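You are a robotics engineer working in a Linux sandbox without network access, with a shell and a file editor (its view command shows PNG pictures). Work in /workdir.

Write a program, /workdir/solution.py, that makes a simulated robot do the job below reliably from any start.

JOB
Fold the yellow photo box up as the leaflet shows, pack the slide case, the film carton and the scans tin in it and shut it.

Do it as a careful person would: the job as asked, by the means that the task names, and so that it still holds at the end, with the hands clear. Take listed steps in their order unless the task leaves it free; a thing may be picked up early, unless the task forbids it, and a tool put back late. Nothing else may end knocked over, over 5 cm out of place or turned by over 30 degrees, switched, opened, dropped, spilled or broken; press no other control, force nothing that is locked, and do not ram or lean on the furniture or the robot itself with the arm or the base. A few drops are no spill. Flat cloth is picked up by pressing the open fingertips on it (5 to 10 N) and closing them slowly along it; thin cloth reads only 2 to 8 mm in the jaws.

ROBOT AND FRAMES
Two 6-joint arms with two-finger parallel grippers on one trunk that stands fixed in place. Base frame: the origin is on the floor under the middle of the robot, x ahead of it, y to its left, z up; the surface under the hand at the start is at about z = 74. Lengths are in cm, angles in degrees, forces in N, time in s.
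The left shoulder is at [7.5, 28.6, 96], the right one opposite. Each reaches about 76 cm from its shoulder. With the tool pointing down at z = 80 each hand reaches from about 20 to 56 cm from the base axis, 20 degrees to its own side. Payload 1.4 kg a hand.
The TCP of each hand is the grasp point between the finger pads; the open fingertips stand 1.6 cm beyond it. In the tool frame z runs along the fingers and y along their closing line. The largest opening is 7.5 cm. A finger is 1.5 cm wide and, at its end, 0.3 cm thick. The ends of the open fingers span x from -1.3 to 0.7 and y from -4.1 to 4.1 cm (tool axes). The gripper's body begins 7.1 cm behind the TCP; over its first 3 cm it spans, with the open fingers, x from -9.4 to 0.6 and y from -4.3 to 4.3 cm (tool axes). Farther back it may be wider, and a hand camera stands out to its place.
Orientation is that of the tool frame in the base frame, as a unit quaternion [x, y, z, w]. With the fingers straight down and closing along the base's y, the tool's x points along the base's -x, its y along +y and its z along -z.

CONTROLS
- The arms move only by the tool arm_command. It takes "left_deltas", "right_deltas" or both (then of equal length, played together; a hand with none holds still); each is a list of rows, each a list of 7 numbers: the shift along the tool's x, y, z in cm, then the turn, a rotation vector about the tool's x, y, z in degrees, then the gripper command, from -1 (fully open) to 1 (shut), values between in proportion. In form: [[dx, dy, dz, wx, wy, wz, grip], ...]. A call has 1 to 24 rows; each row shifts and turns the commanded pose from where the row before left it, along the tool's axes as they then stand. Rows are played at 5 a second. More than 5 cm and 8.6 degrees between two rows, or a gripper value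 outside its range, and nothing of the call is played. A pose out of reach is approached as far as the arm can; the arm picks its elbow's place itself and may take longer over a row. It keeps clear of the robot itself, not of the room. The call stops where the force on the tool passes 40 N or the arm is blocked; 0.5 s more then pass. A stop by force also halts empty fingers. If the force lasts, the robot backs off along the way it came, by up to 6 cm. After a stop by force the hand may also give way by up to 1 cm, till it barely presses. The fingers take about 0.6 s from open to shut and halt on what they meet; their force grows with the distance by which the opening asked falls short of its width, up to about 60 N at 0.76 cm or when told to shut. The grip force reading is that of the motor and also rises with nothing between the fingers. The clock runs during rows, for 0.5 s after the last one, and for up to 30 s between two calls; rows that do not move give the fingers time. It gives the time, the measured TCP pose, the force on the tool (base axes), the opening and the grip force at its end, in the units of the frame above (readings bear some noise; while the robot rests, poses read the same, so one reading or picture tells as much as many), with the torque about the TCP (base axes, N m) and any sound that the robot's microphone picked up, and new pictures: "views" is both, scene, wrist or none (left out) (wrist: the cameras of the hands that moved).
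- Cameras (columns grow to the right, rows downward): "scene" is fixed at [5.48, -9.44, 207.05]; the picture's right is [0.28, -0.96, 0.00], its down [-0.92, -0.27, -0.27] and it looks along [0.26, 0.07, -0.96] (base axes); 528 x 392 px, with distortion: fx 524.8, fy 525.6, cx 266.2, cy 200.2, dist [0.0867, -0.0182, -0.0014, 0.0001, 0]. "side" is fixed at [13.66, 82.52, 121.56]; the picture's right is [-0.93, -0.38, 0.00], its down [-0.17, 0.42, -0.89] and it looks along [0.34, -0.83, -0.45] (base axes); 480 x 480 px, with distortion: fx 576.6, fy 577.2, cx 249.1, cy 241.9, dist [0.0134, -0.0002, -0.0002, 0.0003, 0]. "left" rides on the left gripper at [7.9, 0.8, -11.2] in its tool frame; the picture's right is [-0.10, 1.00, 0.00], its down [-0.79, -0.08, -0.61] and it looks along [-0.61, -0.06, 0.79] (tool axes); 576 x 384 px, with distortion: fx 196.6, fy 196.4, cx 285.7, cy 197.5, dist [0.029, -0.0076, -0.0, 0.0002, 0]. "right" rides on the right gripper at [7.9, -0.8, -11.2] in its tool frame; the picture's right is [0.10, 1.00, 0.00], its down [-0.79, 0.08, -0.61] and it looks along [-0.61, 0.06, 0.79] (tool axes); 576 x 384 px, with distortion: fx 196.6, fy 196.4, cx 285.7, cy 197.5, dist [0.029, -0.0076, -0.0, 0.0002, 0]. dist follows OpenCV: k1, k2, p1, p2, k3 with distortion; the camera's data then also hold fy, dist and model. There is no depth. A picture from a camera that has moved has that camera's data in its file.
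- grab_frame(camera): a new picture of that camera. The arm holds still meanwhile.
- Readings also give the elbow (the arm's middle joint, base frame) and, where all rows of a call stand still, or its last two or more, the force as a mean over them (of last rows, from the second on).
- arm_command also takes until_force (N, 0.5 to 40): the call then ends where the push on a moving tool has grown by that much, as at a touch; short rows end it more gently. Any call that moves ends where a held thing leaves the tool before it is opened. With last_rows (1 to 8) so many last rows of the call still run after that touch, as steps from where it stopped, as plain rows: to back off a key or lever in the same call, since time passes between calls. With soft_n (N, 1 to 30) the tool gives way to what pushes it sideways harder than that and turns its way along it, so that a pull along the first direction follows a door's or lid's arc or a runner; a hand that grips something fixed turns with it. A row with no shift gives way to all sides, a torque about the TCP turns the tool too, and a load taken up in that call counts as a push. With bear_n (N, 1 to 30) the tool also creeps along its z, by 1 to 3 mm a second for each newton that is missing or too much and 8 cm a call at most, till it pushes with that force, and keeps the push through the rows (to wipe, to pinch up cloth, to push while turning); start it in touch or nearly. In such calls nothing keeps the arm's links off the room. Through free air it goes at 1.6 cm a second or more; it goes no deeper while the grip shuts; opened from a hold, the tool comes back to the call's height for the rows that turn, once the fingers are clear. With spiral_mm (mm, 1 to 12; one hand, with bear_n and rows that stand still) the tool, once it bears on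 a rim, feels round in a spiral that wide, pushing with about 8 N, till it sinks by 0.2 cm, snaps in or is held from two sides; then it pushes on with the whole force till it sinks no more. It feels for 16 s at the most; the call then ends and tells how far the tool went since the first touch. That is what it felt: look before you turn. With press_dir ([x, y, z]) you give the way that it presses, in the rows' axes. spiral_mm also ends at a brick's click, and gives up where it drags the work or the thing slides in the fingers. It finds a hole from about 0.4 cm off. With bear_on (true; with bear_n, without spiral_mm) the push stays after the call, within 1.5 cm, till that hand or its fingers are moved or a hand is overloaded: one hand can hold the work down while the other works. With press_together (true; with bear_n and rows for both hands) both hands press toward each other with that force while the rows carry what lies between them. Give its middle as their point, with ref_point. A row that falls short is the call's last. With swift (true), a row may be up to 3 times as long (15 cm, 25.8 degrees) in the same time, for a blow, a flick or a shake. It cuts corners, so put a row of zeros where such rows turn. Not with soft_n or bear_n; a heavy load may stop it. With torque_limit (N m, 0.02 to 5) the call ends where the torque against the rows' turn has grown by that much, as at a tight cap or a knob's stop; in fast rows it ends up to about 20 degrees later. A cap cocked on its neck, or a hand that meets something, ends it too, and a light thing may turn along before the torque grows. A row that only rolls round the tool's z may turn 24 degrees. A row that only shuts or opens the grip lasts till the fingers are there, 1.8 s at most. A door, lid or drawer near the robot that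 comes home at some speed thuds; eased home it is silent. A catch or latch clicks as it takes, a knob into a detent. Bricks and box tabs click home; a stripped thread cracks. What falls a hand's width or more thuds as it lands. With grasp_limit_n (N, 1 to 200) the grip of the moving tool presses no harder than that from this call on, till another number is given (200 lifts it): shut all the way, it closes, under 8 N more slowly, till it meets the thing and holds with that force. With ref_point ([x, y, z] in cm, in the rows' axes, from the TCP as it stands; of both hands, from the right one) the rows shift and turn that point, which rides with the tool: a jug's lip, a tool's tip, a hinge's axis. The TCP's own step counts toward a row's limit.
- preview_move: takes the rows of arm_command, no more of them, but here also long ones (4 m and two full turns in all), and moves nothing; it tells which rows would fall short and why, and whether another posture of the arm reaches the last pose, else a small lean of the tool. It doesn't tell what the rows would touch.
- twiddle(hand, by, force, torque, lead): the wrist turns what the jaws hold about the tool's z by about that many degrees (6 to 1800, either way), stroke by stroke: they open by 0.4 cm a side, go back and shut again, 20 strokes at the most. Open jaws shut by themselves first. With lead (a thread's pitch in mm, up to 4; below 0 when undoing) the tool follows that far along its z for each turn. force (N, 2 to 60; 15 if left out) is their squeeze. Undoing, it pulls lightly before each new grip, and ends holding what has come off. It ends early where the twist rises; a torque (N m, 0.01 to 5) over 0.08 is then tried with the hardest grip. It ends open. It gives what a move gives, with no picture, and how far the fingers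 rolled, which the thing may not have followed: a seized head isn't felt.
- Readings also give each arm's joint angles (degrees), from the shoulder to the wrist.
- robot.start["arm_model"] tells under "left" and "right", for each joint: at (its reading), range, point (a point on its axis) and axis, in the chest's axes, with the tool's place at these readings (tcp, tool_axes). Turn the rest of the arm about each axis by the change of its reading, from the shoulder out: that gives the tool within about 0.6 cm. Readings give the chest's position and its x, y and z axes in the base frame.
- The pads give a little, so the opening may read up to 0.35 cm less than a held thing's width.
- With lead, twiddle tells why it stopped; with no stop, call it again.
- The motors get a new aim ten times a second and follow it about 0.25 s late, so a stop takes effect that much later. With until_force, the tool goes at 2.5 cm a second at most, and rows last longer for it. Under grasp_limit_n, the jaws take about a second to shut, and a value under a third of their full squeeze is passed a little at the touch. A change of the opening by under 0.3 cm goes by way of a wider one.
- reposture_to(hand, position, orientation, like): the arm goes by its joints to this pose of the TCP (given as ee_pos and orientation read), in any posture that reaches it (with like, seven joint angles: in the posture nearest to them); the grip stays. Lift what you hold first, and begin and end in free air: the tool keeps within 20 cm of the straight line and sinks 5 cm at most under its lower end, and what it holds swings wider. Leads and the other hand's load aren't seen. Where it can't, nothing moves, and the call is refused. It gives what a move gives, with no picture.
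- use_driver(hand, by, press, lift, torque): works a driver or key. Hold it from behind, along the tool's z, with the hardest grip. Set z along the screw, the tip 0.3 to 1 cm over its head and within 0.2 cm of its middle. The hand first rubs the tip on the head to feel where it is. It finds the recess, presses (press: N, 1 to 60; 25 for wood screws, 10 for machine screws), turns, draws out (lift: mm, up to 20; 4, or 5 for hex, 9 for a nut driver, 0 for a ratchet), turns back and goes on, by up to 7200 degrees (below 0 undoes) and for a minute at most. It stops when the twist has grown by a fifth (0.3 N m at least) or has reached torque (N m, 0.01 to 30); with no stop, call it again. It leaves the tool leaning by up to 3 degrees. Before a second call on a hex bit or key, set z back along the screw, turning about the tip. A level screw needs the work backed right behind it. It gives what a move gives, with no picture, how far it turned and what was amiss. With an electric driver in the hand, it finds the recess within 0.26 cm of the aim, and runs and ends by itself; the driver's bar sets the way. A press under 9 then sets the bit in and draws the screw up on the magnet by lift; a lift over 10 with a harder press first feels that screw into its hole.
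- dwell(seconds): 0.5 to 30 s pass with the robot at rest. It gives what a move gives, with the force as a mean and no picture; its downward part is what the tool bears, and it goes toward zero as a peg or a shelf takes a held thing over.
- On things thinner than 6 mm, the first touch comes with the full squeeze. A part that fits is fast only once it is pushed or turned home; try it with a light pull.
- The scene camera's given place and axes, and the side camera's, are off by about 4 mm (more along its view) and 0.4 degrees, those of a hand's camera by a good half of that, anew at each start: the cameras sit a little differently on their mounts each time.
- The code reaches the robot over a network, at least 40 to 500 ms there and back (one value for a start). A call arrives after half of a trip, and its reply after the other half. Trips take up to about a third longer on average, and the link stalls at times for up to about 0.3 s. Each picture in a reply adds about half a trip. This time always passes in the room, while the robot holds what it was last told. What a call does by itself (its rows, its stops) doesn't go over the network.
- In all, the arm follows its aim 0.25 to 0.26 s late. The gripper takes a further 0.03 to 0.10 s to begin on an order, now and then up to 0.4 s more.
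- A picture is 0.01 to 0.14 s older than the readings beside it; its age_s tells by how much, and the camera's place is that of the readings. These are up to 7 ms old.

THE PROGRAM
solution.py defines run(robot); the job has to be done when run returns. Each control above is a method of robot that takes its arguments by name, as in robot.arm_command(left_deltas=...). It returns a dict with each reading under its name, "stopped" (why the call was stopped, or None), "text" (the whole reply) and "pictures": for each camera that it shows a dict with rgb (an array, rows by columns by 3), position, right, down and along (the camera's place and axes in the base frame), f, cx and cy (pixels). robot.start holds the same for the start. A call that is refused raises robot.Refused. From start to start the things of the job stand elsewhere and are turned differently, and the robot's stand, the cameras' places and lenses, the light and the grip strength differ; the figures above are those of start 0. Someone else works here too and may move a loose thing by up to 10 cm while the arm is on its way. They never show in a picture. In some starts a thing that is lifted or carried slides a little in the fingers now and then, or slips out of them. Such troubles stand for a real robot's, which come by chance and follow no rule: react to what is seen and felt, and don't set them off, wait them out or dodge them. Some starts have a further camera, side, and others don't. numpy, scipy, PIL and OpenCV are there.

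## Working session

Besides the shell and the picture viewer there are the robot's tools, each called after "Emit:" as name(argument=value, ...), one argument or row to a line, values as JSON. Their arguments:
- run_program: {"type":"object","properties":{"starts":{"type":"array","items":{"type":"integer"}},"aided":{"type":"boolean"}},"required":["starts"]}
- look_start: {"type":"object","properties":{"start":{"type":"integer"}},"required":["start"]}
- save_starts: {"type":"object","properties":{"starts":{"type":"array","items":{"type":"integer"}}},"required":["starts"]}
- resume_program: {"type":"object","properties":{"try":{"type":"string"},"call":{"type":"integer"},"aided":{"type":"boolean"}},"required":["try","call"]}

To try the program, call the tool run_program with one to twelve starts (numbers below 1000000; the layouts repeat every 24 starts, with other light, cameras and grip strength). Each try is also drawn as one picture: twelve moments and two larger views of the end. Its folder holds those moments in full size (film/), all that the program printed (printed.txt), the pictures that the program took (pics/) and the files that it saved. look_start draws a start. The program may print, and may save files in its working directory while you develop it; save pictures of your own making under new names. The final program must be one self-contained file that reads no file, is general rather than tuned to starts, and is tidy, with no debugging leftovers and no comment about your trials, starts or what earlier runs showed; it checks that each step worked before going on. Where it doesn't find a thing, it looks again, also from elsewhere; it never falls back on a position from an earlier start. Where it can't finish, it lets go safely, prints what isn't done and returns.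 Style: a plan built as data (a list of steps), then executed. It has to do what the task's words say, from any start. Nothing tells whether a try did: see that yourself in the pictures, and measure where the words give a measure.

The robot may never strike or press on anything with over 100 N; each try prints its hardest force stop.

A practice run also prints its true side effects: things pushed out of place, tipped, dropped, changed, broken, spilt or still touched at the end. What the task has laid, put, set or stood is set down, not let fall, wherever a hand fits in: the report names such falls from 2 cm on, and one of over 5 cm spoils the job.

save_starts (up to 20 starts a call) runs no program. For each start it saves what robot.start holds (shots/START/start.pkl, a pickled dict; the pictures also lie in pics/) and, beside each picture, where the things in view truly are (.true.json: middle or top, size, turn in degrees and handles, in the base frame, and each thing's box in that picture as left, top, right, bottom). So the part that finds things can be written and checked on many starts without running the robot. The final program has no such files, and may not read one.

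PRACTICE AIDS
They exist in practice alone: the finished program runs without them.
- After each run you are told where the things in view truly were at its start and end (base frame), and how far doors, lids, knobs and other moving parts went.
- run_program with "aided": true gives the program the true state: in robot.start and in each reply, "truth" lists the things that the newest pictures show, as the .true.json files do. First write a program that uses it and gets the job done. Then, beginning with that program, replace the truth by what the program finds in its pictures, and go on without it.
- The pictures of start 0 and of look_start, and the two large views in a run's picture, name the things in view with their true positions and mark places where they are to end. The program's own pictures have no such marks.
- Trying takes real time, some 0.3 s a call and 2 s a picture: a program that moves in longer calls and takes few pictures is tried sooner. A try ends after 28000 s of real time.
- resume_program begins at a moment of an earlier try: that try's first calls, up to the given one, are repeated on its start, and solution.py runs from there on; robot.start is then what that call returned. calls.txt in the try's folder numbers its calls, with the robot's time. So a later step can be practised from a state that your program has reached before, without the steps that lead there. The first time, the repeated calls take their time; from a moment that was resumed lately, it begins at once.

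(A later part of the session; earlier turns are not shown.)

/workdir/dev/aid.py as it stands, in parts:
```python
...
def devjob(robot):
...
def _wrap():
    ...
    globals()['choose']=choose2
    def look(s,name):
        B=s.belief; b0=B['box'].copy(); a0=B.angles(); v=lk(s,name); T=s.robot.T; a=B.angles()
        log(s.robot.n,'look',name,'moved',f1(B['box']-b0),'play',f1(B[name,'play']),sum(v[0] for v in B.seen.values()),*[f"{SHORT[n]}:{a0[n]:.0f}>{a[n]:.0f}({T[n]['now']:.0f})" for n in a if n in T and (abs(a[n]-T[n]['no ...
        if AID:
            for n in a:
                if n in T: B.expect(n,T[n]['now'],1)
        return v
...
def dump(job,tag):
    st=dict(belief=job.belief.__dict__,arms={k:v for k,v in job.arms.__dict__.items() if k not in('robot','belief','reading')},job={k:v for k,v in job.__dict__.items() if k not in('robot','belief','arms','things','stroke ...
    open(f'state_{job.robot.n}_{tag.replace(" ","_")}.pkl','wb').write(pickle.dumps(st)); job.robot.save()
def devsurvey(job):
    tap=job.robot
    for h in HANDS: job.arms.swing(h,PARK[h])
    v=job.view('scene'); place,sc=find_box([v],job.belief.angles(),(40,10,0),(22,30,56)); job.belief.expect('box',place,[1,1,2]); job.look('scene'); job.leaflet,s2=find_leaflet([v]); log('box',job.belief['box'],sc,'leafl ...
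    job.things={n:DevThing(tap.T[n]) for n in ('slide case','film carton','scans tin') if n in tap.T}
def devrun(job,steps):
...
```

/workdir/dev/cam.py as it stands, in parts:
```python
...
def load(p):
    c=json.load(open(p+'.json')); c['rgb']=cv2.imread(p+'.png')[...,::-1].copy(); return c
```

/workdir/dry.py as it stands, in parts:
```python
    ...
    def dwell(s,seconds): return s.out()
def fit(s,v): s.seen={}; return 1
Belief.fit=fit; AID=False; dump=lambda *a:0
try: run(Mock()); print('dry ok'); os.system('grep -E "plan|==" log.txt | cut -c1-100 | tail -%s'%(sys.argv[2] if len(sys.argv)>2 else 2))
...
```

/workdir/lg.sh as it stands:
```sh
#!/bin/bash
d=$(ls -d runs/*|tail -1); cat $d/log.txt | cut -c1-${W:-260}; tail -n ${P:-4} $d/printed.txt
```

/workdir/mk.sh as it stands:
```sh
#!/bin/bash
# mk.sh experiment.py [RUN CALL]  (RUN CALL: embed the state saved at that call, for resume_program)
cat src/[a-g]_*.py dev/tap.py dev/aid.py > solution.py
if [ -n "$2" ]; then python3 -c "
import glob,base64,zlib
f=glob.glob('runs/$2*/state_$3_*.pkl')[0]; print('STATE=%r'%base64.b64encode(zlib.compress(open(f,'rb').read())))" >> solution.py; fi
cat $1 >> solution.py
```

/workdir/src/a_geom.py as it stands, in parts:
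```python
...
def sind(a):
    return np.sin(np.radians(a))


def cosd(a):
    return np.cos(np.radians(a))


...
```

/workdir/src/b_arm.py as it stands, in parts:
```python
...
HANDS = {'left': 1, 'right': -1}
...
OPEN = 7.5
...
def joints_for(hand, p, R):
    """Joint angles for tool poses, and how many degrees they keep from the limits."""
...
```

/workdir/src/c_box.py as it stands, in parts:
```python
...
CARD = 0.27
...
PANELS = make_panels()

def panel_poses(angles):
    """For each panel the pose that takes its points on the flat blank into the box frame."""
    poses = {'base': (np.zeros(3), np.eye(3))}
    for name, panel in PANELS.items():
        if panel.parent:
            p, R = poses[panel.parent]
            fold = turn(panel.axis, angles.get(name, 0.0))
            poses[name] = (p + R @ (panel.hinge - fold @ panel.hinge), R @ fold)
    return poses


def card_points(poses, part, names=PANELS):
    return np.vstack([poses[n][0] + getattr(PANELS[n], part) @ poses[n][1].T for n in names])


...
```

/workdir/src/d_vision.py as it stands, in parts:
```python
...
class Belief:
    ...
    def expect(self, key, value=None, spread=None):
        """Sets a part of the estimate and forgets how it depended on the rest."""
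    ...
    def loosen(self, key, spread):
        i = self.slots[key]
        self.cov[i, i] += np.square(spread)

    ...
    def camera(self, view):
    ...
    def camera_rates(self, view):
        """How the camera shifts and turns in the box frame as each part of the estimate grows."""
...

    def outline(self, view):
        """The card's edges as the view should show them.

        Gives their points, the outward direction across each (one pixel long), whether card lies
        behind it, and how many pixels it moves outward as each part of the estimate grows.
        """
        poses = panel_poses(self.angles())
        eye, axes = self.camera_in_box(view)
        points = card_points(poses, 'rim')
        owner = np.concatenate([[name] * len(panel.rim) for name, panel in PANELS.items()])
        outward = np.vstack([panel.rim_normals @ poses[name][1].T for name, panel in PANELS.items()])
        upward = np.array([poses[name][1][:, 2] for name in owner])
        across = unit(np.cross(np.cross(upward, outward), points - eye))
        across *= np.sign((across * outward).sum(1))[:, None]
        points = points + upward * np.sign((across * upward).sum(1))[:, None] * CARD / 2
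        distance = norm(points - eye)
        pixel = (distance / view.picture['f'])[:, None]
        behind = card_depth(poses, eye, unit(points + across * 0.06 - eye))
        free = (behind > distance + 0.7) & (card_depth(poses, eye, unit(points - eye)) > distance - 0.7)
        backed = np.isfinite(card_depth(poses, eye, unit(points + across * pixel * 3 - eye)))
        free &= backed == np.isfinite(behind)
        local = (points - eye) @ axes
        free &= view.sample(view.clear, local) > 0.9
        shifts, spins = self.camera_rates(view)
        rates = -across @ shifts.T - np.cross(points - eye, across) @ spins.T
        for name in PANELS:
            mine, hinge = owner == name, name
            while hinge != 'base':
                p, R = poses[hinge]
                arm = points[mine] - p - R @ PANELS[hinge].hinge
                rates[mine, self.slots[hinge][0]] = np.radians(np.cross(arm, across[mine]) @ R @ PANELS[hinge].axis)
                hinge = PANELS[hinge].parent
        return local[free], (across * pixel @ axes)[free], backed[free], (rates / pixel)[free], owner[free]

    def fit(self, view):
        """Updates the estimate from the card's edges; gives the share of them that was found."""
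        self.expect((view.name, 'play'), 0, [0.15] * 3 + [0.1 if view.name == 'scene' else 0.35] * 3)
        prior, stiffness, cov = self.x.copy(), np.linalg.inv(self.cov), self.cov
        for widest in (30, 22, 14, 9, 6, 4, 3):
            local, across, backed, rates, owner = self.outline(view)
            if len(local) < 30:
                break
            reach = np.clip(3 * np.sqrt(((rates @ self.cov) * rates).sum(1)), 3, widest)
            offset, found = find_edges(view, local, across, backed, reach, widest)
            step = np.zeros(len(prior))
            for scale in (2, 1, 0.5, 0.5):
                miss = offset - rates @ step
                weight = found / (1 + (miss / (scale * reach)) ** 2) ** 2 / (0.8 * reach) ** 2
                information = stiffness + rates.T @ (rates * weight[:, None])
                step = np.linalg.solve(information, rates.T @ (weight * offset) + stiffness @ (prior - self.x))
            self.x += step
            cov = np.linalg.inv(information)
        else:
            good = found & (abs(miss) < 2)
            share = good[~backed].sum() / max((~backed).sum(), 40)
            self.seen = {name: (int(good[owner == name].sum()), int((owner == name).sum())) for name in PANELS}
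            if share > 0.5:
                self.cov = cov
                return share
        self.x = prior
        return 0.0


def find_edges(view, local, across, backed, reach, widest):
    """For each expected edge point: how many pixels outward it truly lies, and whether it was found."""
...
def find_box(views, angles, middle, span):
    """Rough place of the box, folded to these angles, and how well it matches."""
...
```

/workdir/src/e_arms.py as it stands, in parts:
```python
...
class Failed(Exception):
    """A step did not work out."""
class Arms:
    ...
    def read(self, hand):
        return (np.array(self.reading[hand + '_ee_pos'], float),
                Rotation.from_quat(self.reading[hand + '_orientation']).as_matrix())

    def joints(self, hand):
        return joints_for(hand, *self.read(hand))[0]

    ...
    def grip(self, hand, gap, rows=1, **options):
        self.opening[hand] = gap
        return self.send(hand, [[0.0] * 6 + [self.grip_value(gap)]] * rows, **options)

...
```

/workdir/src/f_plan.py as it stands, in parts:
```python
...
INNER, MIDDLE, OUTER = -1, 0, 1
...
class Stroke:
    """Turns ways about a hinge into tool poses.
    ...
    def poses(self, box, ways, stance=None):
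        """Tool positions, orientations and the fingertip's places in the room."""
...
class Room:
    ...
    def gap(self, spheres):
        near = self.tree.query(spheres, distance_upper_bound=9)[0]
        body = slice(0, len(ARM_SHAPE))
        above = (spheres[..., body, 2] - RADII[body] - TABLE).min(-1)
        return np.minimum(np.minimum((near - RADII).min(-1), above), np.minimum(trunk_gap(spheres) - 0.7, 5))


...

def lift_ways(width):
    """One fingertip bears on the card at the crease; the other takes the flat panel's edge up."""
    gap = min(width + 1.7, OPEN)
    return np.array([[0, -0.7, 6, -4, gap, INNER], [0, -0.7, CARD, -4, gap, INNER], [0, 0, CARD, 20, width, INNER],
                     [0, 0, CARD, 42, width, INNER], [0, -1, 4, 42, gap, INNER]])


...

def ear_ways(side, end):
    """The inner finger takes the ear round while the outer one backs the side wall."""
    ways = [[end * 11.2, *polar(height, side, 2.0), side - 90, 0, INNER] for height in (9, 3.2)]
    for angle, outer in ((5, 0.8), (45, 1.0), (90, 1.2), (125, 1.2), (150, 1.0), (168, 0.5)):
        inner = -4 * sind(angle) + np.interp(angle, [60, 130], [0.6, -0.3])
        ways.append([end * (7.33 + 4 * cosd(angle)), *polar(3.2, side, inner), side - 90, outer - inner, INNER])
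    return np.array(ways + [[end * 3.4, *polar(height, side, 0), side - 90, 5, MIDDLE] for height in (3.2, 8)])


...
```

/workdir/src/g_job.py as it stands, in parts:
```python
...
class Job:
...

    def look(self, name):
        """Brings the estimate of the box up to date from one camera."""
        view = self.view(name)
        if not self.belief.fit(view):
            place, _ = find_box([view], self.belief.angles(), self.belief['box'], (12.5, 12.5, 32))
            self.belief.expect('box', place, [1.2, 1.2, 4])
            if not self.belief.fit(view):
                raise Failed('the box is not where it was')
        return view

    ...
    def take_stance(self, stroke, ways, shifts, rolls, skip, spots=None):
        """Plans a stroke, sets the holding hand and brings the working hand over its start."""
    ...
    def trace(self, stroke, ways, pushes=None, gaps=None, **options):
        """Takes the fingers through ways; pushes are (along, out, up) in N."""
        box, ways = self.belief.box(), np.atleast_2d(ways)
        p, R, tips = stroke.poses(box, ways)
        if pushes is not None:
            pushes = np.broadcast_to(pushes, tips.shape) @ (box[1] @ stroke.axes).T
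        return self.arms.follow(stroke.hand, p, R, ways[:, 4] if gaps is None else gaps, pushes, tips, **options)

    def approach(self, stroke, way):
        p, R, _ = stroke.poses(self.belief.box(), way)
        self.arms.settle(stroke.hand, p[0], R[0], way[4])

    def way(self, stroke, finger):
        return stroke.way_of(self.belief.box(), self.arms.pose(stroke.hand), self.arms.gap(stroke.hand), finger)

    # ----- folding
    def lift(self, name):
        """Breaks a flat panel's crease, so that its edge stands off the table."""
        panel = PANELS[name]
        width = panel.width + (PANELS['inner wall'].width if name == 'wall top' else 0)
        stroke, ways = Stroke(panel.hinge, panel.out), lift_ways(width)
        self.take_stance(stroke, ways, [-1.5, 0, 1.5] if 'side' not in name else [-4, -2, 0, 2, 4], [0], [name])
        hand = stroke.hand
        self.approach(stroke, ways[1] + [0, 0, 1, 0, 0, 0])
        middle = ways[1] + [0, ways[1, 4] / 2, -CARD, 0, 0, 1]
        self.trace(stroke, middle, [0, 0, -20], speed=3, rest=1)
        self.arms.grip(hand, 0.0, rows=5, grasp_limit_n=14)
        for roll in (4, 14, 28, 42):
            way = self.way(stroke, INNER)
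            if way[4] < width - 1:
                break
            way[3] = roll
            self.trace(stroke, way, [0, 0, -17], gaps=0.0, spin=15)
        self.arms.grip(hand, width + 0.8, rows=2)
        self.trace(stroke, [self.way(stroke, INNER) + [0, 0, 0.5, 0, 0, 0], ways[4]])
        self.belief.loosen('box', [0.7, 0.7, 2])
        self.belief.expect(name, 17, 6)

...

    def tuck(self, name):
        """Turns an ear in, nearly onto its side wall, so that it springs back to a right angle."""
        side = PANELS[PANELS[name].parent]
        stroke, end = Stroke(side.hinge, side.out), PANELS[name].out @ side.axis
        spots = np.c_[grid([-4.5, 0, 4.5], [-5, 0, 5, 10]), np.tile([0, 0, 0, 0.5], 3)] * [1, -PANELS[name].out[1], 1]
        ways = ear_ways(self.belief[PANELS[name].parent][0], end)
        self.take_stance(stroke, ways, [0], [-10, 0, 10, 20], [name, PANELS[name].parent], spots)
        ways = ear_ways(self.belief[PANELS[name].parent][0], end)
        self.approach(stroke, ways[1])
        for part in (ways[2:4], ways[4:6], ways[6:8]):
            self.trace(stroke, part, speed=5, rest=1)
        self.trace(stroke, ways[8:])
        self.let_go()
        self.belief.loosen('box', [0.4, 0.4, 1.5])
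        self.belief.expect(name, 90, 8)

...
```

```bash
cd /workdir
python3 - <<'E'
s=open('src/f_plan.py').read()
a=s.index('def lift_ways'); b=s.index('def ear_ways')
s=s[:a]+'''def pinch_ways(width, angle, roll):
    """The inner fingertip bears on the card inside the crease; the outer pad takes the panel's edge up.

    Gives the ways from the open set-down to the full roll, and the panel's angle at the end.
    """
    foot = np.clip(width * cosd(angle) + 0.8 - OPEN, -0.8 - angle / 13, -0.8)
    level = min(angle / 6 - 4, 0)
    rolls = np.linspace(level, roll, 5)
    rise = (width * sind(angle - level) + foot * sind(level) - foot * sind(rolls)) / width
    ahead = np.where(rise > 0.88, 90, np.degrees(np.arcsin(np.clip(rise, -1, 1))))
    gaps = np.r_[min(width * cosd(angle) + 1.2 - foot, OPEN), width * cosd(ahead) - foot * cosd(rolls)]
    return np.array([[0, foot, CARD, r, gap, INNER] for r, gap in zip([level, *rolls], gaps)]), roll + ahead[-1]


def sprung_back(angle):
    """Where a crease comes to rest after it was folded this far."""
    return max(0.58 * angle - 8, 0.4 * angle)


'''+s[b:]
open('src/f_plan.py','w').write(s)
s=open('src/g_job.py').read()
a=s.index('    def lift(self'); b=s.index('    def tuck(')
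s=s[:a]+'''    def fold(self, name, enough, squeeze=0):
        """Folds a flat panel up with one hand, pinch by pinch, until it rests at the angle that is enough."""
        panel = PANELS[name]
        stroke = Stroke(panel.hinge, panel.out)
        first, last = pinch_ways(panel.width, 0, 45)[0], pinch_ways(panel.width, min(enough, 50), 45)[0]
        ways = np.vstack([first[0] + [0, 0, 7, 0, 0, 0], first[[0, 3, 5]], last[[0, 3, 5]]])
        self.take_stance(stroke, ways, [-1.5, 0, 1.5], [0], family(name))
        hand = stroke.hand
        for _ in range(8):
            angle = self.belief[name][0]
            if angle > enough:
                return self.trace(stroke, self.way(stroke, INNER) + [0, 0, 6, 0, 0, 0])
            ways, reached = pinch_ways(panel.width, angle, 45 if angle > 4 else 28)
            self.approach(stroke, ways[0] + [0, 0, 1, 0, 0, 0])
            self.trace(stroke, ways[0], [0, 0, -16], speed=3, rest=1)
            closed = ways[-1, 4] - (0.2 if reached > 130 else 1.0)
            self.trace(stroke, ways[1], [0, 0, -20], gaps=closed, rest=4, grasp_limit_n=14 if angle < 4 else 10)
            slip = np.r_[self.way(stroke, INNER)[:3] - ways[1, :3], 0, 0, 0]
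            for part in (ways[2:4], ways[4:]):
                self.trace(stroke, part + slip, [0, 0, -22], gaps=closed, spin=20)
            if reached > 130:
                self.arms.grip(hand, closed, rows=3)
                if squeeze:
                    self.trace(stroke, ways[-1] * [1, 1, 1, 1, 0.5, 1] + slip, [0, 0, -24], gaps=0.0, rest=4, grasp_limit_n=squeeze)
            wide = self.way(stroke, INNER)
            wide[4] = OPEN
            self.trace(stroke, wide, [0, 0, -10])
            self.trace(stroke, [[0, wide[1], 1.2, 25, OPEN, INNER], [0, wide[1], 2.5, 0, OPEN, INNER]], rest=1)
            self.belief.loosen('box', [0.6, 0.6, 2])
            self.belief.expect(name, sprung_back(reached), 8)
            self.look(hand, name)
        raise Failed(f'the {name} does not stay up')

'''+s[b:]
s=s.replace('''    def look(self, name):
        """Brings the estimate of the box up to date from one camera."""
        view = self.view(name)
''','''    def look(self, name, *hinges):
        """Brings the estimate of the box up to date from one camera; the named hinges may be anywhere."""
        view = self.view(name)
''').replace('''        if not self.belief.fit(view):
            place, _ = find_box([view], self.belief.angles(), self.belief['box'], (12.5, 12.5, 32))
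            self.belief.expect('box', place, [1.2, 1.2, 4])
            if not self.belief.fit(view):
''','''        if not self.belief.fit(view, hinges):
            place, _ = find_box([view], self.belief.angles(), self.belief['box'], (12.5, 12.5, 32))
            self.belief.expect('box', place, [1.2, 1.2, 4])
            if not self.belief.fit(view, hinges):
''')
open('src/g_job.py','w').write(s)
s=open('src/c_box.py').read()
s=s.replace('''def panel_poses(''','''def family(name):
    """A panel and all that hang on it."""
    return [name] + [kin for child, panel in PANELS.items() if panel.parent == name for kin in family(child)]


def panel_poses(''')
open('src/c_box.py','w').write(s)
s=open('src/d_vision.py').read()
s=s.replace('''    def fit(self, view):
        """Updates the estimate from the card's edges; gives the share of them that was found."""
        self.expect((view.name, 'play'), 0, [0.15] * 3 + [0.1 if view.name == 'scene' else 0.35] * 3)
        prior, stiffness, cov = self.x.copy(), np.linalg.inv(self.cov), self.cov
        for widest in (30, 22, 14, 9, 6, 4, 3):
            local, across, backed, rates, owner = self.outline(view)
''','''    def fit(self, view, hinges=()):
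        """Updates the estimate from the card's edges; gives the share of them that was found."""
        self.expect((view.name, 'play'), 0, [0.15] * 3 + [0.1 if view.name == 'scene' else 0.35] * 3)
        if hinges:
            prior, cov = self.x.copy(), self.cov.copy()
            self.match(view, [name for name in PANELS if not any(name in family(hinge) for hinge in hinges)])
            angles = [self.search(view, hinge) for hinge in hinges]
            self.x, self.cov = prior, cov
            for hinge, angle in zip(hinges, angles):
                self.expect(hinge, angle, 3)
        return self.match(view, list(PANELS))

    def search(self, view, hinge):
        """Sets a hinge to the angle that explains the view best, nearness to the expected one counting a little."""
        expected, scores = self[hinge][0], {}
        for angle in np.arange(0, 121, 3.0):
            self.expect(hinge, angle)
            local, across, backed = self.outline(view, family(hinge), False)[:3]
            offset, found = find_edges(view, local, across, backed, np.full(len(local), 5), 5)
            support = np.where(found, 1 - abs(offset) / 8, -0.5) * np.where(backed, 0.5, 1)
            scores[angle] = support.sum() - abs(angle - expected) / 8
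        self.expect(hinge, max(scores, key=scores.get))
        return self[hinge][0]

    def match(self, view, names):
        prior, stiffness, cov = self.x.copy(), np.linalg.inv(self.cov), self.cov
        for widest in (30, 22, 14, 9, 6, 4, 3):
            local, across, backed, rates, owner = self.outline(view, names)
''')
s=s.replace('''    def outline(self, view):
        """The card's edges as the view should show them.''','''    def outline(self, view, names, rated=True):
        """The edges of the named panels as the view should show them.''')
s=s.replace('''        points = card_points(poses, 'rim')
        owner = np.concatenate([[name] * len(panel.rim) for name, panel in PANELS.items()])
        outward = np.vstack([panel.rim_normals @ poses[name][1].T for name, panel in PANELS.items()])
''','''        points = card_points(poses, 'rim', names)
        owner = np.concatenate([[name] * len(PANELS[name].rim) for name in names])
        outward = np.vstack([PANELS[name].rim_normals @ poses[name][1].T for name in names])
''')
s=s.replace('''        shifts, spins = self.camera_rates(view)
        rates = -across @ shifts.T - np.cross(points - eye, across) @ spins.T
        for name in PANELS:
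''','''        shifts, spins = self.camera_rates(view) if rated else np.zeros((2, len(self.x), 3))
        rates = -across @ shifts.T - np.cross(points - eye, across) @ spins.T
        for name in names:
''')
open('src/d_vision.py','w').write(s)
s=open('dev/aid.py').read()
s=s.replace("def look(s,name):","def look(s,name,*hs):").replace("v=lk(s,name)","v=lk(s,name,*hs)")
s=s.replace("        if AID:\n            for n in a:","        pickle.dump((B.x,B.cov,T),open(f'belief_{s.robot.n}.pkl','wb'))\n        if AID:\n            for n in a:")
s=s.replace("        B=s.belief; b0=","        B=s.belief; pickle.dump((B.__dict__,hs,{h:(s.arms.joints(h),s.arms.gap(h)) for h in HANDS},name),open(f'prior_{s.robot.n+1}.pkl','wb')); b0=")
open('dev/aid.py','w').write(s)
s=open('dry.py').read(); s=s.replace("def fit(s,v):","def fit(s,v,h=()):"); open('dry.py','w').write(s)
E
cat > dev/x2.py <<'E'
def run(robot):
    tap,job=devjob(robot); devsurvey(job)
    devrun(job,[('fold','left side',62),('fold','right side',62)])
E
./mk.sh dev/x2.py; python3 dry.py 21 20; cat src/[a-f]_*.py > /tmp/s.py; python3 -c "
exec(open('/tmp/s.py').read()); np.set_printoptions(suppress=True,precision=2)
for w in (5.32,4.5):
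  a=0
  for i in range(5):
    ways,r=pinch_ways(w,a,45 if a>4 else 28); print(w,round(a),ways[0,1].round(2),ways[:,4],round(r)); a=sprung_back(r)
"
```

```text
== fold left side 62 t= 0.0
  plan 0.2 left [0. 9. 0. 1.] None 0.0s
== fold right side 62 t= 36.5
  plan 0.0 left [0. 0. 0. 0.] None 0.0s
dry ok
5.32 0 -0.8 [7.32 6.11 6.1  6.07 6.03 5.97] 37
5.32 15 -1.55 [7.5  6.66 6.54 6.33 6.05 5.72] 75
5.32 35 -2.36 [7.5  6.7  6.29 5.71 4.98 1.67] 135
5.32 70 -4.91 [7.5  4.91 4.81 4.53 4.08 3.47] 135
5.32 70 -4.91 [7.5  4.91 4.81 4.53 4.08 3.47] 135
4.5 0 -0.8 [6.5  5.29 5.28 5.25 5.21 5.14] 38
4.5 15 -1.95 [7.5  6.27 6.1  5.82 5.44 4.97] 82
4.5 40 -3.23 [7.5  6.7  6.   2.99 2.69 2.29] 135
4.5 70 -5.18 [7.5  5.18 5.08 4.79 4.31 3.66] 135
4.5 70 -5.18 [7.5  5.18 5.08 4.79 4.31 3.66] 135
```

```bash
cd /workdir; sed -i 's/-0.8 - angle \/ 13, -0.8)/max(-0.8 - angle \/ 13, -3.2), -0.8)/' src/f_plan.py; ./mk.sh dev/x2.py
```

```text
(no output)
```

Emit:
run_program(
  starts=[21],
  aided=true,
)

```text
start 21: the program ran to its end; ended at 122 s after 81 calls; force stops 1, the hardest at 40 N; side effects: none; picture: runs/027_start21/film.png
truly, at the start (base frame, cm): yellow photo box middle [35.6, 9.2, 74.1], turned 19.0 degrees; slide case middle [28.1, -32.3, 75.1], turned -27.0 degrees; yellow photo box inside top [35.5, 9.4, 74.3], turned 19.0 degrees; film carton middle [49.0, -25.3, 75.9], turned -38.0 degrees; scans tin middle [33.6, -20.2, 74.9], turned 90.0 degrees; yellow photo box left side middle [24.9, 5.6, 74.1], turned to -0.0 degrees (shut 90.0, open 0.0); yellow photo box left front ear middle [28.2, -4.1, 74.1], turned to -0.0 degrees (shut 90.0, open 0.0); yellow photo box front wall middle [38.9, -0.5, 74.1], turned to -0.0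 degrees (shut 90.0, open 0.0); yellow photo box left back ear middle [21.6, 15.3, 74.1], turned to 0.0 degrees (shut 90.0, open 0.0); yellow photo box wall top middle [39.9, -3.3, 74.1], turned to -0.0 degrees (shut 90.0, open 0.0); yellow photo box inner wall middle [40.9, -6.1, 74.1], turned to -0.0 degrees (shut 90.0, open 0.0); yellow photo box back wall middle [32.2, 19.0, 74.1], turned to -0.0 degrees (shut 90.0, open 0.0); yellow photo box right side middle [46.3, 12.9, 74.1], turned to -0.0 degrees (shut 90.0, open 0.0); yellow photo box right front ear middle [49.6, 3.2, 74.1], turned to -0.0 degrees (shut 90.0, open 0.0); yellow photo box left lid wing middle [19.3, 25.3, 74.1], turned to 0.0 degrees (shut 90.0, open 0.0); yellow photo box lid middle [29.1, 28.3, 74.1], turned to 0.0 degrees (shut 90.0, open 0.0)
truly, at the end (base frame, cm): yellow photo box middle [34.6, 9.0, 74.1], turned 18.0 degrees; slide case middle [28.1, -32.3, 75.1], turned -27.0 degrees; yellow photo box inside top [34.5, 9.1, 74.3], turned 18.0 degrees; film carton middle [49.0, -25.3, 75.9], turned -38.0 degrees; scans tin middle [33.6, -20.2, 74.9], turned 90.0 degrees; yellow photo box right side middle [43.5, 11.8, 76.7], turned to 73.0 degrees (shut 90.0, open 0.0); yellow photo box right back ear middle [40.5, 21.6, 76.7], turned to -1.1 degrees (shut 90.0, open 0.0); yellow photo box right front ear middle [46.7, 2.1, 76.7], turned to -1.1 degrees (shut 90.0, open 0.0); yellow photo box back wall middle [31.4, 18.8, 74.2], turned to 0.1 degrees (shut 90.0, open 0.0); yellow photo box front wall middle [37.7, -0.9, 74.2], turned to 0.1 degrees (shut 90.0, open 0.0); yellow photo box wall top middle [38.6, -3.7, 74.2], turned to -0.1 degrees (shut 90.0, open 0.0); yellow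 photo box left side middle [25.5, 6.1, 76.7], turned to 72.2 degrees (shut 90.0, open 0.0); yellow photo box inner wall middle [39.5, -6.5, 74.2], turned to -0.1 degrees (shut 90.0, open 0.0); leaflet middle [66.2, 16.0, 87.3], turned -94.0 degrees; yellow photo box right lid wing middle [38.1, 31.6, 74.2], turned to 0.0 degrees (shut 90.0, open 0.0); yellow photo box left back ear middle [22.4, 15.9, 76.7], turned to -0.5 degrees (shut 90.0, open 0.0)
truly, parts that move: yellow photo box left side turns from 90 (shut) to 0 (open) degrees: -0 at the start, -0 to 134.5 on the way, 72.2 at the end; yellow photo box left front ear turns from 90 (shut) to 0 (open) degrees: -0 at the start, -0.6 to 0.1 on the way, -0.5 at the end; yellow photo box front wall turns from 90 (shut) to 0 (open) degrees: -0 at the start, -0 to 0.5 on the way, 0.1 at the end; yellow photo box left back ear turns from 90 (shut) to 0 (open) degrees: 0 at the start, -0.5 to 0.3 on the way, -0.5 at the end; yellow photo box wall top turns from 90 (shut) to 0 (open) degrees: -0 at the start, -0.1 to -0 on the way, -0.1 at the end; yellow photo box inner wall turns from 90 (shut) to 0 (open) degrees: -0 at the start, -0.1 to -0 on the way, -0.1 at the end; yellow photo box back wall turns from 90 (shut) to 0 (open) degrees: -0 at the start, -0 to 0.2 on the way, 0.1 at the end; yellow photo box right side turns from 90 (shut) to 0 (open) degrees: -0 at the start, -0 to 136.4 on the way, 73 at the end
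```

```bash
cd /workdir; W=200 ./lg.sh
```

```text
4 look scene moved [-0.3 -0.3 -1.1] play [0.0 0.0 0.0 0.0 0.0 0.0] 393 B=35.6,9.2,19
box [35.76  8.62 19.35] 0.8317047709295916 leaflet [56.67 16.   -5.33] 0.5969400351600987
== fold left side 62 t= 2.9
  plan 0.5 left [-1.5  9.   0.   1. ] None 0.0s
6 l a0.1 I[-0.8 7.3] O[6.7 6.9] r-4 F[1.3 0.2 0.7] g7.5 
7 look left moved [0.0 0.2 0.0] play [-0.0 -0.0 -0.0 -0.0 0.0 -0.0] 142 
8 l a0.1 I[-0.8 1.4] O[6.6 0.9] r-4 F[0.2 0.9 1.3] g7.5 
9 l a0.5 I[-0.2 0.3] O[7.3 0.0] r-2 F[1.7 -5.8 29.5] g7.4 
10 l a0.4 I[0.2 0.3] O[5.8 0.1] r-2 F[1.6 0.9 28.2] g5.6 13N B=35.2,9.0,19
11 l a0.6 I[0.2 0.3] O[5.7 1.4] r11 F[0.2 1.3 26.9] g5.6 9N LS=14
12 l a0.5 I[0.1 0.4] O[4.9 2.9] r27 F[-1.3 -0.1 27.5] g5.4 9N LS=32
13 l a0.3 I[0.1 0.6] O[6.7 4.0] r27 F[-2.3 -0.0 12.8] g7.4 LS=10
14 l a0.1 I[0.1 2.5] O[7.6 2.5] r-0 F[-2.5 -0.9 -1.1] g7.5 B=35.2,9.1,19
15 look left moved [-0.4 -0.1 -0.2] play [0.0 0.0 -0.0 0.0 0.1 0.0] 127 LS:15>11(10) 
16 l a0.0 I[-1.6 1.3] O[5.9 1.0] r-3 F[0.3 -0.6 1.5] g7.5 
17 l a0.4 I[-1.0 0.2] O[6.5 0.1] r-1 F[1.4 0.4 29.1] g7.5 
18 l a0.4 I[-0.9 0.3] O[5.5 0.1] r-1 F[1.0 0.4 25.6] g6.4 13N B=35.0,9.0,19
19 l a0.5 I[-1.0 0.4] O[4.7 2.5] r21 F[-1.0 0.5 27.6] g6.1 10N LS=39
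20 l a0.4 I[-0.3 0.6] O[3.0 4.0] r46 F[0.6 3.4 19.0] g4.8 6N LS=60 B=35.4,9.2,19
21 l a0.4 I[-0.1 0.8] O[5.0 6.1] r46 F[-1.4 -1.2 7.9] g7.4 LS=30
22 l a0.1 I[-0.3 2.6] O[7.2 2.6] r-0 F[-1.2 -0.4 -1.5] g7.5 
23 look left moved [0.2 0.0 0.1] play [-0.0 -0.0 0.0 -0.0 0.1 -0.0] 125 
24 l a-0.1 I[-2.3 1.4] O[5.2 1.4] r-0 F[2.8 -0.4 1.5] g7.5 
25 l a0.3 I[-1.8 0.3] O[5.7 0.4] r1 F[1.2 1.7 26.4] g7.5 
26 l a0.1 I[-1.7 0.5] O[4.6 0.6] r1 F[1.0 2.3 5.4] g6.2 !stopped in row 6 (left hand): the force on the tool passed its limit at 40 N (the readings are from after the stop); the commanded pose is now 
27 l a0.2 I[-1.2 0.5] O[3.5 2.5] r23 F[-0.5 0.5 25.1] g5.1 6N LS=60 B=35.5,9.2,19
28 l a0.2 I[-1.3 0.7] O[1.4 3.3] r45 F[-0.5 0.4 23.0] g3.8 LS=96
29 l a0.1 I[-1.0 0.8] O[4.1 6.2] r46 F[-1.6 -4.2 14.1] g7.4 LS=46
30 l a0.2 I[-1.2 2.2] O[6.3 2.3] r0 F[-2.3 -0.3 -1.3] g7.5 B=35.4,9.3,19
31 look left moved [0.1 0.1 0.2] play [-0.0 -0.0 0.0 -0.0 0.0 -0.0] 125 
32 l a0.1 I[-3.0 1.0] O[4.5 1.0] r-0 F[2.7 1.9 1.1] g7.5 
33 l a-0.3 I[-3.1 1.2] O[4.3 1.2] r-0 F[-1.9 -0.6 -0.7] g7.5 
34 l a-0.2 I[-3.0 1.2] O[4.5 1.2] r-0 F[-2.2 -0.4 -2.3] g7.5 
35 l a0.6 I[-2.5 0.2] O[5.0 0.3] r1 F[0.8 3.4 27.7] g7.5 
36 l a0.6 I[-2.1 0.3] O[1.5 0.2] r-2 F[2.2 -1.7 25.9] g3.6 3N LS=76
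37 l a0.6 I[-2.2 0.3] O[-0.2 1.1] r22 F[0.2 -1.6 29.9] g2.2 7N LS=123
38 l a0.5 I[-2.3 0.5] O[-1.0 1.7] r44 F[-2.3 -4.7 31.9] g1.8 LS=134
39 l a0.5 I[-2.3 0.5] O[-1.0 1.8] r44 F[-1.3 -4.9 32.4] g1.8 
40 l a0.3 I[-2.4 0.8] O[2.9 6.0] r44 F[-1.0 -6.8 19.2] g7.4 LS=73 LFE=-1
41 l a0.3 I[-2.0 2.3] O[5.5 2.4] r0 F[-2.3 -0.7 -1.7] g7.5 B=35.2,9.2,19
42 look left moved [-0.4 0.1 -0.5] play [0.0 -0.0 -0.0 0.1 0.1 0.0] 133 LS:70>76(73) 
43 l a0.3 I[-2.3 8.2] O[5.2 8.3] r1 F[0.4 0.8 -1.4] g7.5 
== fold right side 62 t= 63.9
  plan 0.0 left [0. 0. 0. 0.] None 0.0s
45 l a0.1 I[-0.8 7.4] O[6.6 6.9] r-4 F[-4.2 -2.8 0.9] g7.5 
46 look left moved [0.1 -0.2 -0.1] play [0.1 0.1 -0.0 0.0 -0.1 0.1] 161 
47 l a0.2 I[-0.8 1.3] O[6.7 0.8] r-4 F[-0.3 0.4 1.5] g7.5 
48 l a0.2 I[-0.5 0.2] O[6.9 -0.1] r-2 F[2.2 0.8 22.6] g7.4 
49 l a0.4 I[-0.4 0.2] O[5.5 -0.1] r-3 F[1.3 1.3 22.7] g5.9 16N B=35.5,9.3,19
50 l a0.4 I[-0.5 0.3] O[5.3 1.4] r11 F[-0.4 1.5 22.4] g5.8 12N RS=16
51 l a0.5 I[0.0 0.2] O[4.3 2.5] r28 F[-1.8 1.5 17.5] g4.8 RS=12 B=35.2,9.2,18
52 l a0.5 I[0.3 0.3] O[6.7 3.9] r29 F[-2.3 -1.4 12.7] g7.4 
53 l a-0.0 I[0.1 2.6] O[7.5 2.6] r-0 F[-2.6 -3.6 -0.4] g7.5 B=35.1,9.2,18
54 look left moved [-0.2 -0.3 -0.6] play [0.0 0.0 -0.0 0.0 -0.0 0.0] 125 RS:15>7(12) 
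55 l a0.2 I[-1.5 1.3] O[6.0 1.1] r-2 F[-0.5 0.9 0.5] g7.5 
56 l a0.4 I[-1.2 0.2] O[6.3 0.0] r-1 F[-1.4 -1.3 20.8] g7.5 
57 l a0.4 I[-1.1 0.2] O[5.3 0.1] r-1 F[2.2 2.0 22.0] g6.5 14N 
58 l a0.6 I[-0.8 0.2] O[4.4 2.2] r21 F[-2.6 -0.3 22.2] g5.6 7N LS=72 RS=35 B=34.8,9.1,18
59 l a0.7 I[-0.7 0.2] O[2.8 3.6] r44 F[-1.1 5.1 18.3] g4.9 7N RS=55 B=34.5,9.0,18
60 l a0.8 I[-0.5 0.4] O[4.7 5.6] r45 F[-1.7 0.8 9.8] g7.4 RS=24
61 l a-0.1 I[-0.7 2.7] O[6.8 2.7] r-0 F[-2.7 -2.7 0.4] g7.5 
62 look left moved [-0.5 -0.1 -0.5] play [0.0 0.0 0.0 -0.0 -0.1 0.0] 107 RS:34>23(24) 
63 l a-0.1 I[-2.0 1.1] O[5.5 1.1] r-0 F[3.4 1.5 -1.5] g7.5 
64 l a0.1 I[-1.9 1.1] O[5.6 1.2] r0 F[-0.1 0.7 -1.5] g7.5 
65 l a0.4 I[-1.5 0.3] O[6.0 0.4] r1 F[2.2 0.6 21.3] g7.5 
66 l a0.6 I[-1.5 0.3] O[5.0 0.3] r1 F[-2.0 -1.3 22.4] g6.5 13N 
67 l a0.6 I[-1.5 0.3] O[3.9 2.5] r22 F[0.2 1.4 21.7] g5.9 7N RS=52
68 l a0.6 I[-1.3 0.2] O[2.2 3.7] r44 F[-2.3 3.0 21.3] g5.0 7N RS=78 B=34.4,9.0,17
69 l a0.8 I[-1.0 0.4] O[4.2 5.7] r45 F[-1.5 1.8 8.1] g7.4 RS=37
70 l a-0.2 I[-1.3 2.6] O[6.2 2.6] r-0 F[-2.5 -3.6 0.9] g7.5 
71 look left moved [-0.1 -0.1 -0.2] play [0.0 0.0 0.0 -0.0 -0.1 0.0] 100 RS:41>37(37) 
72 l a-0.0 I[-2.6 1.3] O[4.9 1.3] r-0 F[1.9 2.6 -1.4] g7.5 
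73 l a0.3 I[-2.2 0.3] O[5.3 0.3] r0 F[-1.2 -1.0 20.5] g7.5 
74 l a0.2 I[-2.0 0.3] O[3.2 0.3] r-1 F[-0.1 -1.7 19.2] g5.2 3N RS=57 B=34.5,9.0,18
75 l a0.3 I[-2.1 0.3] O[0.9 1.3] r19 F[0.2 -1.6 20.6] g3.2 RS=98
76 l a0.1 I[-2.1 0.1] O[-1.1 1.0] r43 F[-1.6 -1.9 27.2] g1.4 5N RS=136 RFE=-3 RBE=-3
77 l a0.2 I[-2.1 0.1] O[-0.8 1.3] r45 F[-0.5 -2.0 26.7] g1.7 RS=132 RFE=-1 RBE=-1
78 l a0.4 I[-1.8 0.4] O[3.3 5.8] r46 F[0.3 -0.9 12.8] g7.4 RS=73
79 l a-0.2 I[-2.1 2.7] O[5.4 2.7] r0 F[-3.7 -3.2 0.5] g7.5 LFE=0 B=34.6,9.0,18
80 look left moved [0.1 0.2 0.3] play [-0.0 -0.0 0.0 0.0 0.0 -0.0] 97 RS:70>74(73) 
81 l a0.1 I[-2.3 8.5] O[5.2 8.5] r-0 F[0.5 0.2 -1.3] g7.5 
```

```bash
cd /workdir
python3 - <<'E'
s=open('src/f_plan.py').read()
s=s.replace("ahead = np.where(rise > 0.88, 90, np.degrees(np.arcsin(np.clip(rise, -1, 1))))","ahead = np.interp(np.degrees(np.arcsin(np.clip(rise, -1, 1))), [0, 32, 50], [0, 32, 90])")
open('src/f_plan.py','w').write(s)
s=open('src/g_job.py').read()
a=s.index('            self.approach(stroke, ways[0] + [0, 0, 1, 0, 0, 0])'); b=s.index("            self.belief.loosen('box', [0.6, 0.6, 2])")
s=s[:a]+'''            self.trace(stroke, ways[0] + [0, 0, 1, 0, 0, 0])
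            self.trace(stroke, ways[0], [0, 0, -10], speed=3, rest=1)
            shut = -ways[0, 1] * cosd(45) - 0.3
            ways[:, 2] = self.way(stroke, INNER)[2]
            self.trace(stroke, ways[1], [0, 0, -19], gaps=shut, rest=3, grasp_limit_n=14 if angle < 4 else 10)
            ways[:, :2] = self.way(stroke, INNER)[:2]
            self.trace(stroke, ways[2:], [0, 0, -20], gaps=shut, spin=22, rest=3 if angle > 18 else 0)
            way = self.way(stroke, INNER)
            if squeeze and way[4] < shut + 1:
                self.trace(stroke, way * [1, 1, 1, 1, 0.4, 1], [0, 0, -24], gaps=0.0, rest=5, grasp_limit_n=squeeze)
            way[4] = OPEN
            self.trace(stroke, [way, [0, way[1], 1.2, 25, OPEN, INNER], [0, way[1], 2.5, 0, OPEN, INNER]], rest=1)
'''+s[b:]
open('src/g_job.py','w').write(s)
E
cat > dev/x2.py <<'E'
def run(robot):
    tap,job=devjob(robot)
    devrun(job,[('fold','inner wall',8),('tuck','left front ear'),('tuck','right front ear')])
E
./mk.sh dev/x2.py 027 81; sed -i 's/^Belief.fit=fit; AID=False/Belief.fit=fit; AID=False; Job.look=lambda s,n,*h:0/' dry.py; python3 dry.py 21 20
```

```text
== fold inner wall 8 t= 0.0
  plan 0.7 left [ 0. 18.  0.  1.] None 0.0s
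== tuck left front ear t= 12.3
  plan 0.6 left [0. 0. 0. 1.] ('[4.5 -5.0 1.9]', '[0.00 0.00 -1.00]') 0.3s
== tuck right front ear t= 27.4
  plan 2.2 left [  0. -27.  10.   0.] ('[-4.6 4.6 1.8]', '[0.07 0.23 -0.97]') 0.2s
dry ok
```

Emit:
resume_program(
  try="027_start21",
  call=81,
  aided=true,
)

```text
start 21: the program ran to its end; ended at 163 s after 23 calls; force stops 1, the hardest at 40 N; side effects: lab box is still touched; picture: runs/028_start21/film.png
truly, at the start (base frame, cm): yellow photo box middle [35.6, 9.2, 74.1], turned 19.0 degrees; slide case middle [28.1, -32.3, 75.1], turned -27.0 degrees; yellow photo box inside top [35.5, 9.4, 74.3], turned 19.0 degrees; film carton middle [49.0, -25.3, 75.9], turned -38.0 degrees; scans tin middle [33.6, -20.2, 74.9], turned 90.0 degrees; yellow photo box left side middle [24.9, 5.6, 74.1], turned to -0.0 degrees (shut 90.0, open 0.0); yellow photo box left front ear middle [28.2, -4.1, 74.1], turned to -0.0 degrees (shut 90.0, open 0.0); yellow photo box front wall middle [38.9, -0.5, 74.1], turned to -0.0 degrees (shut 90.0, open 0.0); yellow photo box left back ear middle [21.6, 15.3, 74.1], turned to 0.0 degrees (shut 90.0, open 0.0); yellow photo box wall top middle [39.9, -3.3, 74.1], turned to -0.0 degrees (shut 90.0, open 0.0); yellow photo box inner wall middle [40.9, -6.1, 74.1], turned to -0.0 degrees (shut 90.0, open 0.0); yellow photo box back wall middle [32.2, 19.0, 74.1], turned to -0.0 degrees (shut 90.0, open 0.0); yellow photo box right side middle [46.3, 12.9, 74.1], turned to -0.0 degrees (shut 90.0, open 0.0); yellow photo box right front ear middle [49.6, 3.2, 74.1], turned to -0.0 degrees (shut 90.0, open 0.0); yellow photo box left lid wing middle [19.3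, 25.3, 74.1], turned to 0.0 degrees (shut 90.0, open 0.0); yellow photo box lid middle [29.1, 28.3, 74.1], turned to 0.0 degrees (shut 90.0, open 0.0)
truly, at the end (base frame, cm): yellow photo box middle [34.4, 9.2, 74.1], turned 18.0 degrees; slide case middle [28.1, -32.3, 75.1], turned -27.0 degrees; yellow photo box inside top [34.4, 9.4, 74.3], turned 18.0 degrees; film carton middle [49.0, -25.3, 75.9], turned -38.0 degrees; scans tin middle [33.6, -20.2, 74.9], turned 90.0 degrees; yellow photo box front wall middle [37.6, -0.6, 74.2], turned to 0.2 degrees (shut 90.0, open 0.0); yellow photo box right front ear middle [46.6, 2.4, 76.7], turned to -1.1 degrees (shut 90.0, open 0.0); yellow photo box wall top middle [38.5, -3.4, 74.2], turned to -0.6 degrees (shut 90.0, open 0.0); yellow photo box right side middle [43.4, 12.1, 76.7], turned to 72.9 degrees (shut 90.0, open 0.0); yellow photo box inner wall middle [39.4, -6.1, 75.0], turned to 20.1 degrees (shut 90.0, open 0.0); yellow photo box left front ear middle [28.5, -3.4, 76.7], turned to -0.5 degrees (shut 90.0, open 0.0); yellow photo box left side middle [25.4, 6.4, 76.7], turned to 72.1 degrees (shut 90.0, open 0.0); yellow photo box back wall middle [31.3, 19.1, 74.2], turned to 0.0 degrees (shut 90.0, open 0.0); yellow photo box right back ear middle [40.3, 21.9, 76.7], turned to -1.1 degrees (shut 90.0, open 0.0); yellow photo box left back ear middle [22.3, 16.1, 76.7], turned to -0.5 degrees (shut 90.0, open 0.0); yellow photo box lid middle [28.3, 28.4, 74.2], turned to -0.0 degrees (shut 90.0, open 0.0)
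truly, parts that move: yellow photo box left side turns from 90 (shut) to 0 (open) degrees: -0 at the start, -0 to 134.5 on the way, 72.1 at the end; yellow photo box left front ear turns from 90 (shut) to 0 (open) degrees: -0 at the start, -0.6 to 0.1 on the way, -0.5 at the end; yellow photo box front wall turns from 90 (shut) to 0 (open) degrees: -0 at the start, -0.2 to 0.5 on the way, 0.2 at the end; yellow photo box left back ear turns from 90 (shut) to 0 (open) degrees: 0 at the start, -0.5 to 0.3 on the way, -0.5 at the end; yellow photo box wall top turns from 90 (shut) to 0 (open) degrees: -0 at the start, -0.6 to 7.7 on the way, -0.6 at the end; yellow photo box inner wall turns from 90 (shut) to 0 (open) degrees: -0 at the start, -0.1 to 48.1 on the way, 20.1 at the end; yellow photo box back wall turns from 90 (shut) to 0 (open) degrees: -0 at the start, -0 to 0.2 on the way, 0 at the end; yellow photo box right side turns from 90 (shut) to 0 (open) degrees: -0 at the start, -0 to 136.4 on the way, 72.9 at the end
```

```bash
cd /workdir; W=200 ./lg.sh
```

```text
== fold inner wall 8 t= 122.3
  plan 0.7 left [ 0. 18.  0.  1.] None 0.0s
83 l a0.1 I[-0.6 7.4] O[6.5 6.9] r-4 F[1.9 -6.7 -0.2] g7.1 LS=72 RS=73 RFE=-1 RBE=-1 B=34.6,9.0,18
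84 look left moved [0.1 -0.0 0.3] play [-0.1 -0.0 0.0 0.1 0.0 -0.1] 135 
85 l a0.2 I[-0.8 1.4] O[6.3 0.8] r-4 F[0.1 0.2 0.7] g7.1 
86 l a0.3 I[-0.5 0.7] O[6.5 0.3] r-4 F[0.7 -2.2 19.8] g7.1 
87 l a0.2 I[0.4 0.5] O[5.4 0.3] r-2 F[0.4 -1.2 17.4] g5.0 9N IW=1 B=34.6,8.8,18
88 l a0.3 I[0.2 0.5] O[4.5 2.7] r27 F[-1.2 1.1 17.1] g4.8 11N WT=6 IW=24
89 l a-0.0 I[0.3 2.5] O[7.8 2.5] r0 F[2.1 -5.4 -0.1] g7.5 WT=-1 IW=6 B=34.6,8.9,18
90 look left moved [-0.0 -0.1 -0.3] play [0.0 0.0 -0.0 -0.0 0.0 0.0] 92 IW:15>6(6) 
91 l a0.1 I[-1.6 1.2] O[5.9 0.7] r-3 F[2.5 -3.7 0.3] g7.5 
92 l a0.3 I[-1.5 0.6] O[5.9 0.2] r-3 F[-0.5 -6.5 19.2] g7.4 
93 l a0.2 I[-0.6 0.4] O[5.4 0.2] r-2 F[-0.1 0.7 18.7] g6.0 7N WT=1 B=34.6,8.7,18
94 l a0.2 I[-1.0 0.2] O[2.5 3.5] r43 F[-1.4 3.2 14.8] g4.8 6N WT=8 IW=48 B=34.4,9.2,18
95 l a-0.1 I[-0.9 2.6] O[6.5 2.6] r0 F[0.8 -4.0 0.3] g7.5 WT=-1 IW=20
96 look left moved [-0.1 0.3 0.3] play [0.0 -0.0 -0.0 0.0 0.0 -0.0] 96 IW:30>19(20) 
97 l a-0.2 I[-0.8 8.5] O[6.7 8.5] r0 F[0.1 0.4 -1.5] g7.5 
== tuck left front ear t= 149.0
  plan 0.6 left [0. 0. 0. 1.] ('[4.5 -5.0 1.9]', '[0.00 0.00 -1.00]') 0.3s
99 r [-25.07 -46.37 21.66] F[-0.6 -0.1 -0.1] g0.1 
101 r [3.98 -5.06 0.91] F[-0.7 -1.6 11.9] g0.1 
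102 r [3.89 -4.96 0.77] F[-4.5 -3.8 18.6] g0.1 
104 REFUSED reposture_to it found no way there; nothing moved
~~~~~~~^^^^^^^^^^^^^^^^^^^^^^^^^^^^^^^^^^^^^^^^^^^
  File "solution.py", line 868, in travel
    self.arms.swing(hand, posture)
    ~~~~~~~~~~~~~~~^^^^^^^^^^^^^^^
  File "solution.py", line 642, in swing
    self.reading = self.robot.reposture_to(hand=hand, position=p.tolist(),
                   ~~~~~~~~~~~~~~~~~~~~~~~^^^^^^^^^^^^^^^^^^^^^^^^^^^^^^^^
                                           orientation=Rotation.from_matrix(R).as_quat().tolist())
                                           ^^^^^^^^^^^^^^^^^^^^^^^^^^^^^^^^^^^^^^^^^^^^^^^^^^^^^^^
  File "solution.py", line 1023, in call
    try: r=getattr(s.r,name)(**k)
           ~~~~~~~~~~~~~~~~~^^^^^
           ~~~~~~~~~~~~^^
Refused: it found no way there; nothing moved
```

```bash
cd /workdir; cat > dev/rec.py <<'E'
import sys,glob,pickle
for f in sorted(glob.glob('src/[a-d]_*.py')): exec(open(f).read())
np.set_printoptions(suppress=True,precision=1,linewidth=200)
def rec(d): return pickle.load(open(glob.glob(f'runs/{d}*')[0]+'/rec.pkl','rb'))
def qs(r,h): return joints_for(h,np.array(r[h+'_ee_pos']),Rotation.from_quat(r[h+'_orientation']).as_matrix())[0]
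E
python3 -c "
exec(open('dev/rec.py').read())
for (n,k),r in rec('028')[-6:]:
    print(n,{a:b for a,b in k.items() if 'deltas' not in a},qs(r,'left'),qs(r,'right'))
"; tail -3 runs/028*/calls.txt | cut -c1-400
```

```text
reposture_to {'hand': 'left', 'position': [25.000000000000004, 43.0, 97.0], 'orientation': [2.64076457057765e-17, 1.0, 1.5351106637670802e-17, 3.948889503461165e-17]} [-29.   -0.3 107.3  73.   91.  -26.9] [-29.   -1.  107.9  72.7  90.2 -28.6]
arm_command {'grasp_limit_n': 20} [-28.9  -0.6 107.5  73.1  90.6 -28.5] [-29.   -1.  107.9  72.7  90.2 -28.7]
reposture_to {'hand': 'right', 'position': [40.19739351059418, 4.979584040451588, 82.2993673672378], 'orientation': [0.4999797702641414, 0.865911402348267, -0.011710964542116778, -0.008973623536077426]} [-29.   -0.6 107.5  73.2  90.5 -28.5] [40.5 55.4 58.5 67.4 89.3 97.4]
arm_command {} [-28.9  -0.6 107.5  73.2  90.5 -28.5] [ 40.4  60.3  64.7  57.4  88.8 100.1]
arm_command {'bear_n': 17, 'press_dir': [-0.005111688083133108, 0.022175905976074974, 0.9997410163832837], 'bear_on': True} [-29.   -0.6 107.5  73.2  90.5 -28.5] [40.2 60.8 64.4 57.6 88.1 99.8]
reposture_to {'hand': 'left', 'position': [25.040000000000003, 43.09, 101.99], 'orientation': [-0.003999932001733962, 0.9999830004334876, 0.002999949001300498, -0.0029999490013003375]} [-29.   -0.3  96.   82.9  90.4 -28.4] [40.2 60.8 64.4 57.6 88.1 99.8]
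101 159.4 s arm_command
102 161.4 s arm_command
103 162.4 s reposture_to
```

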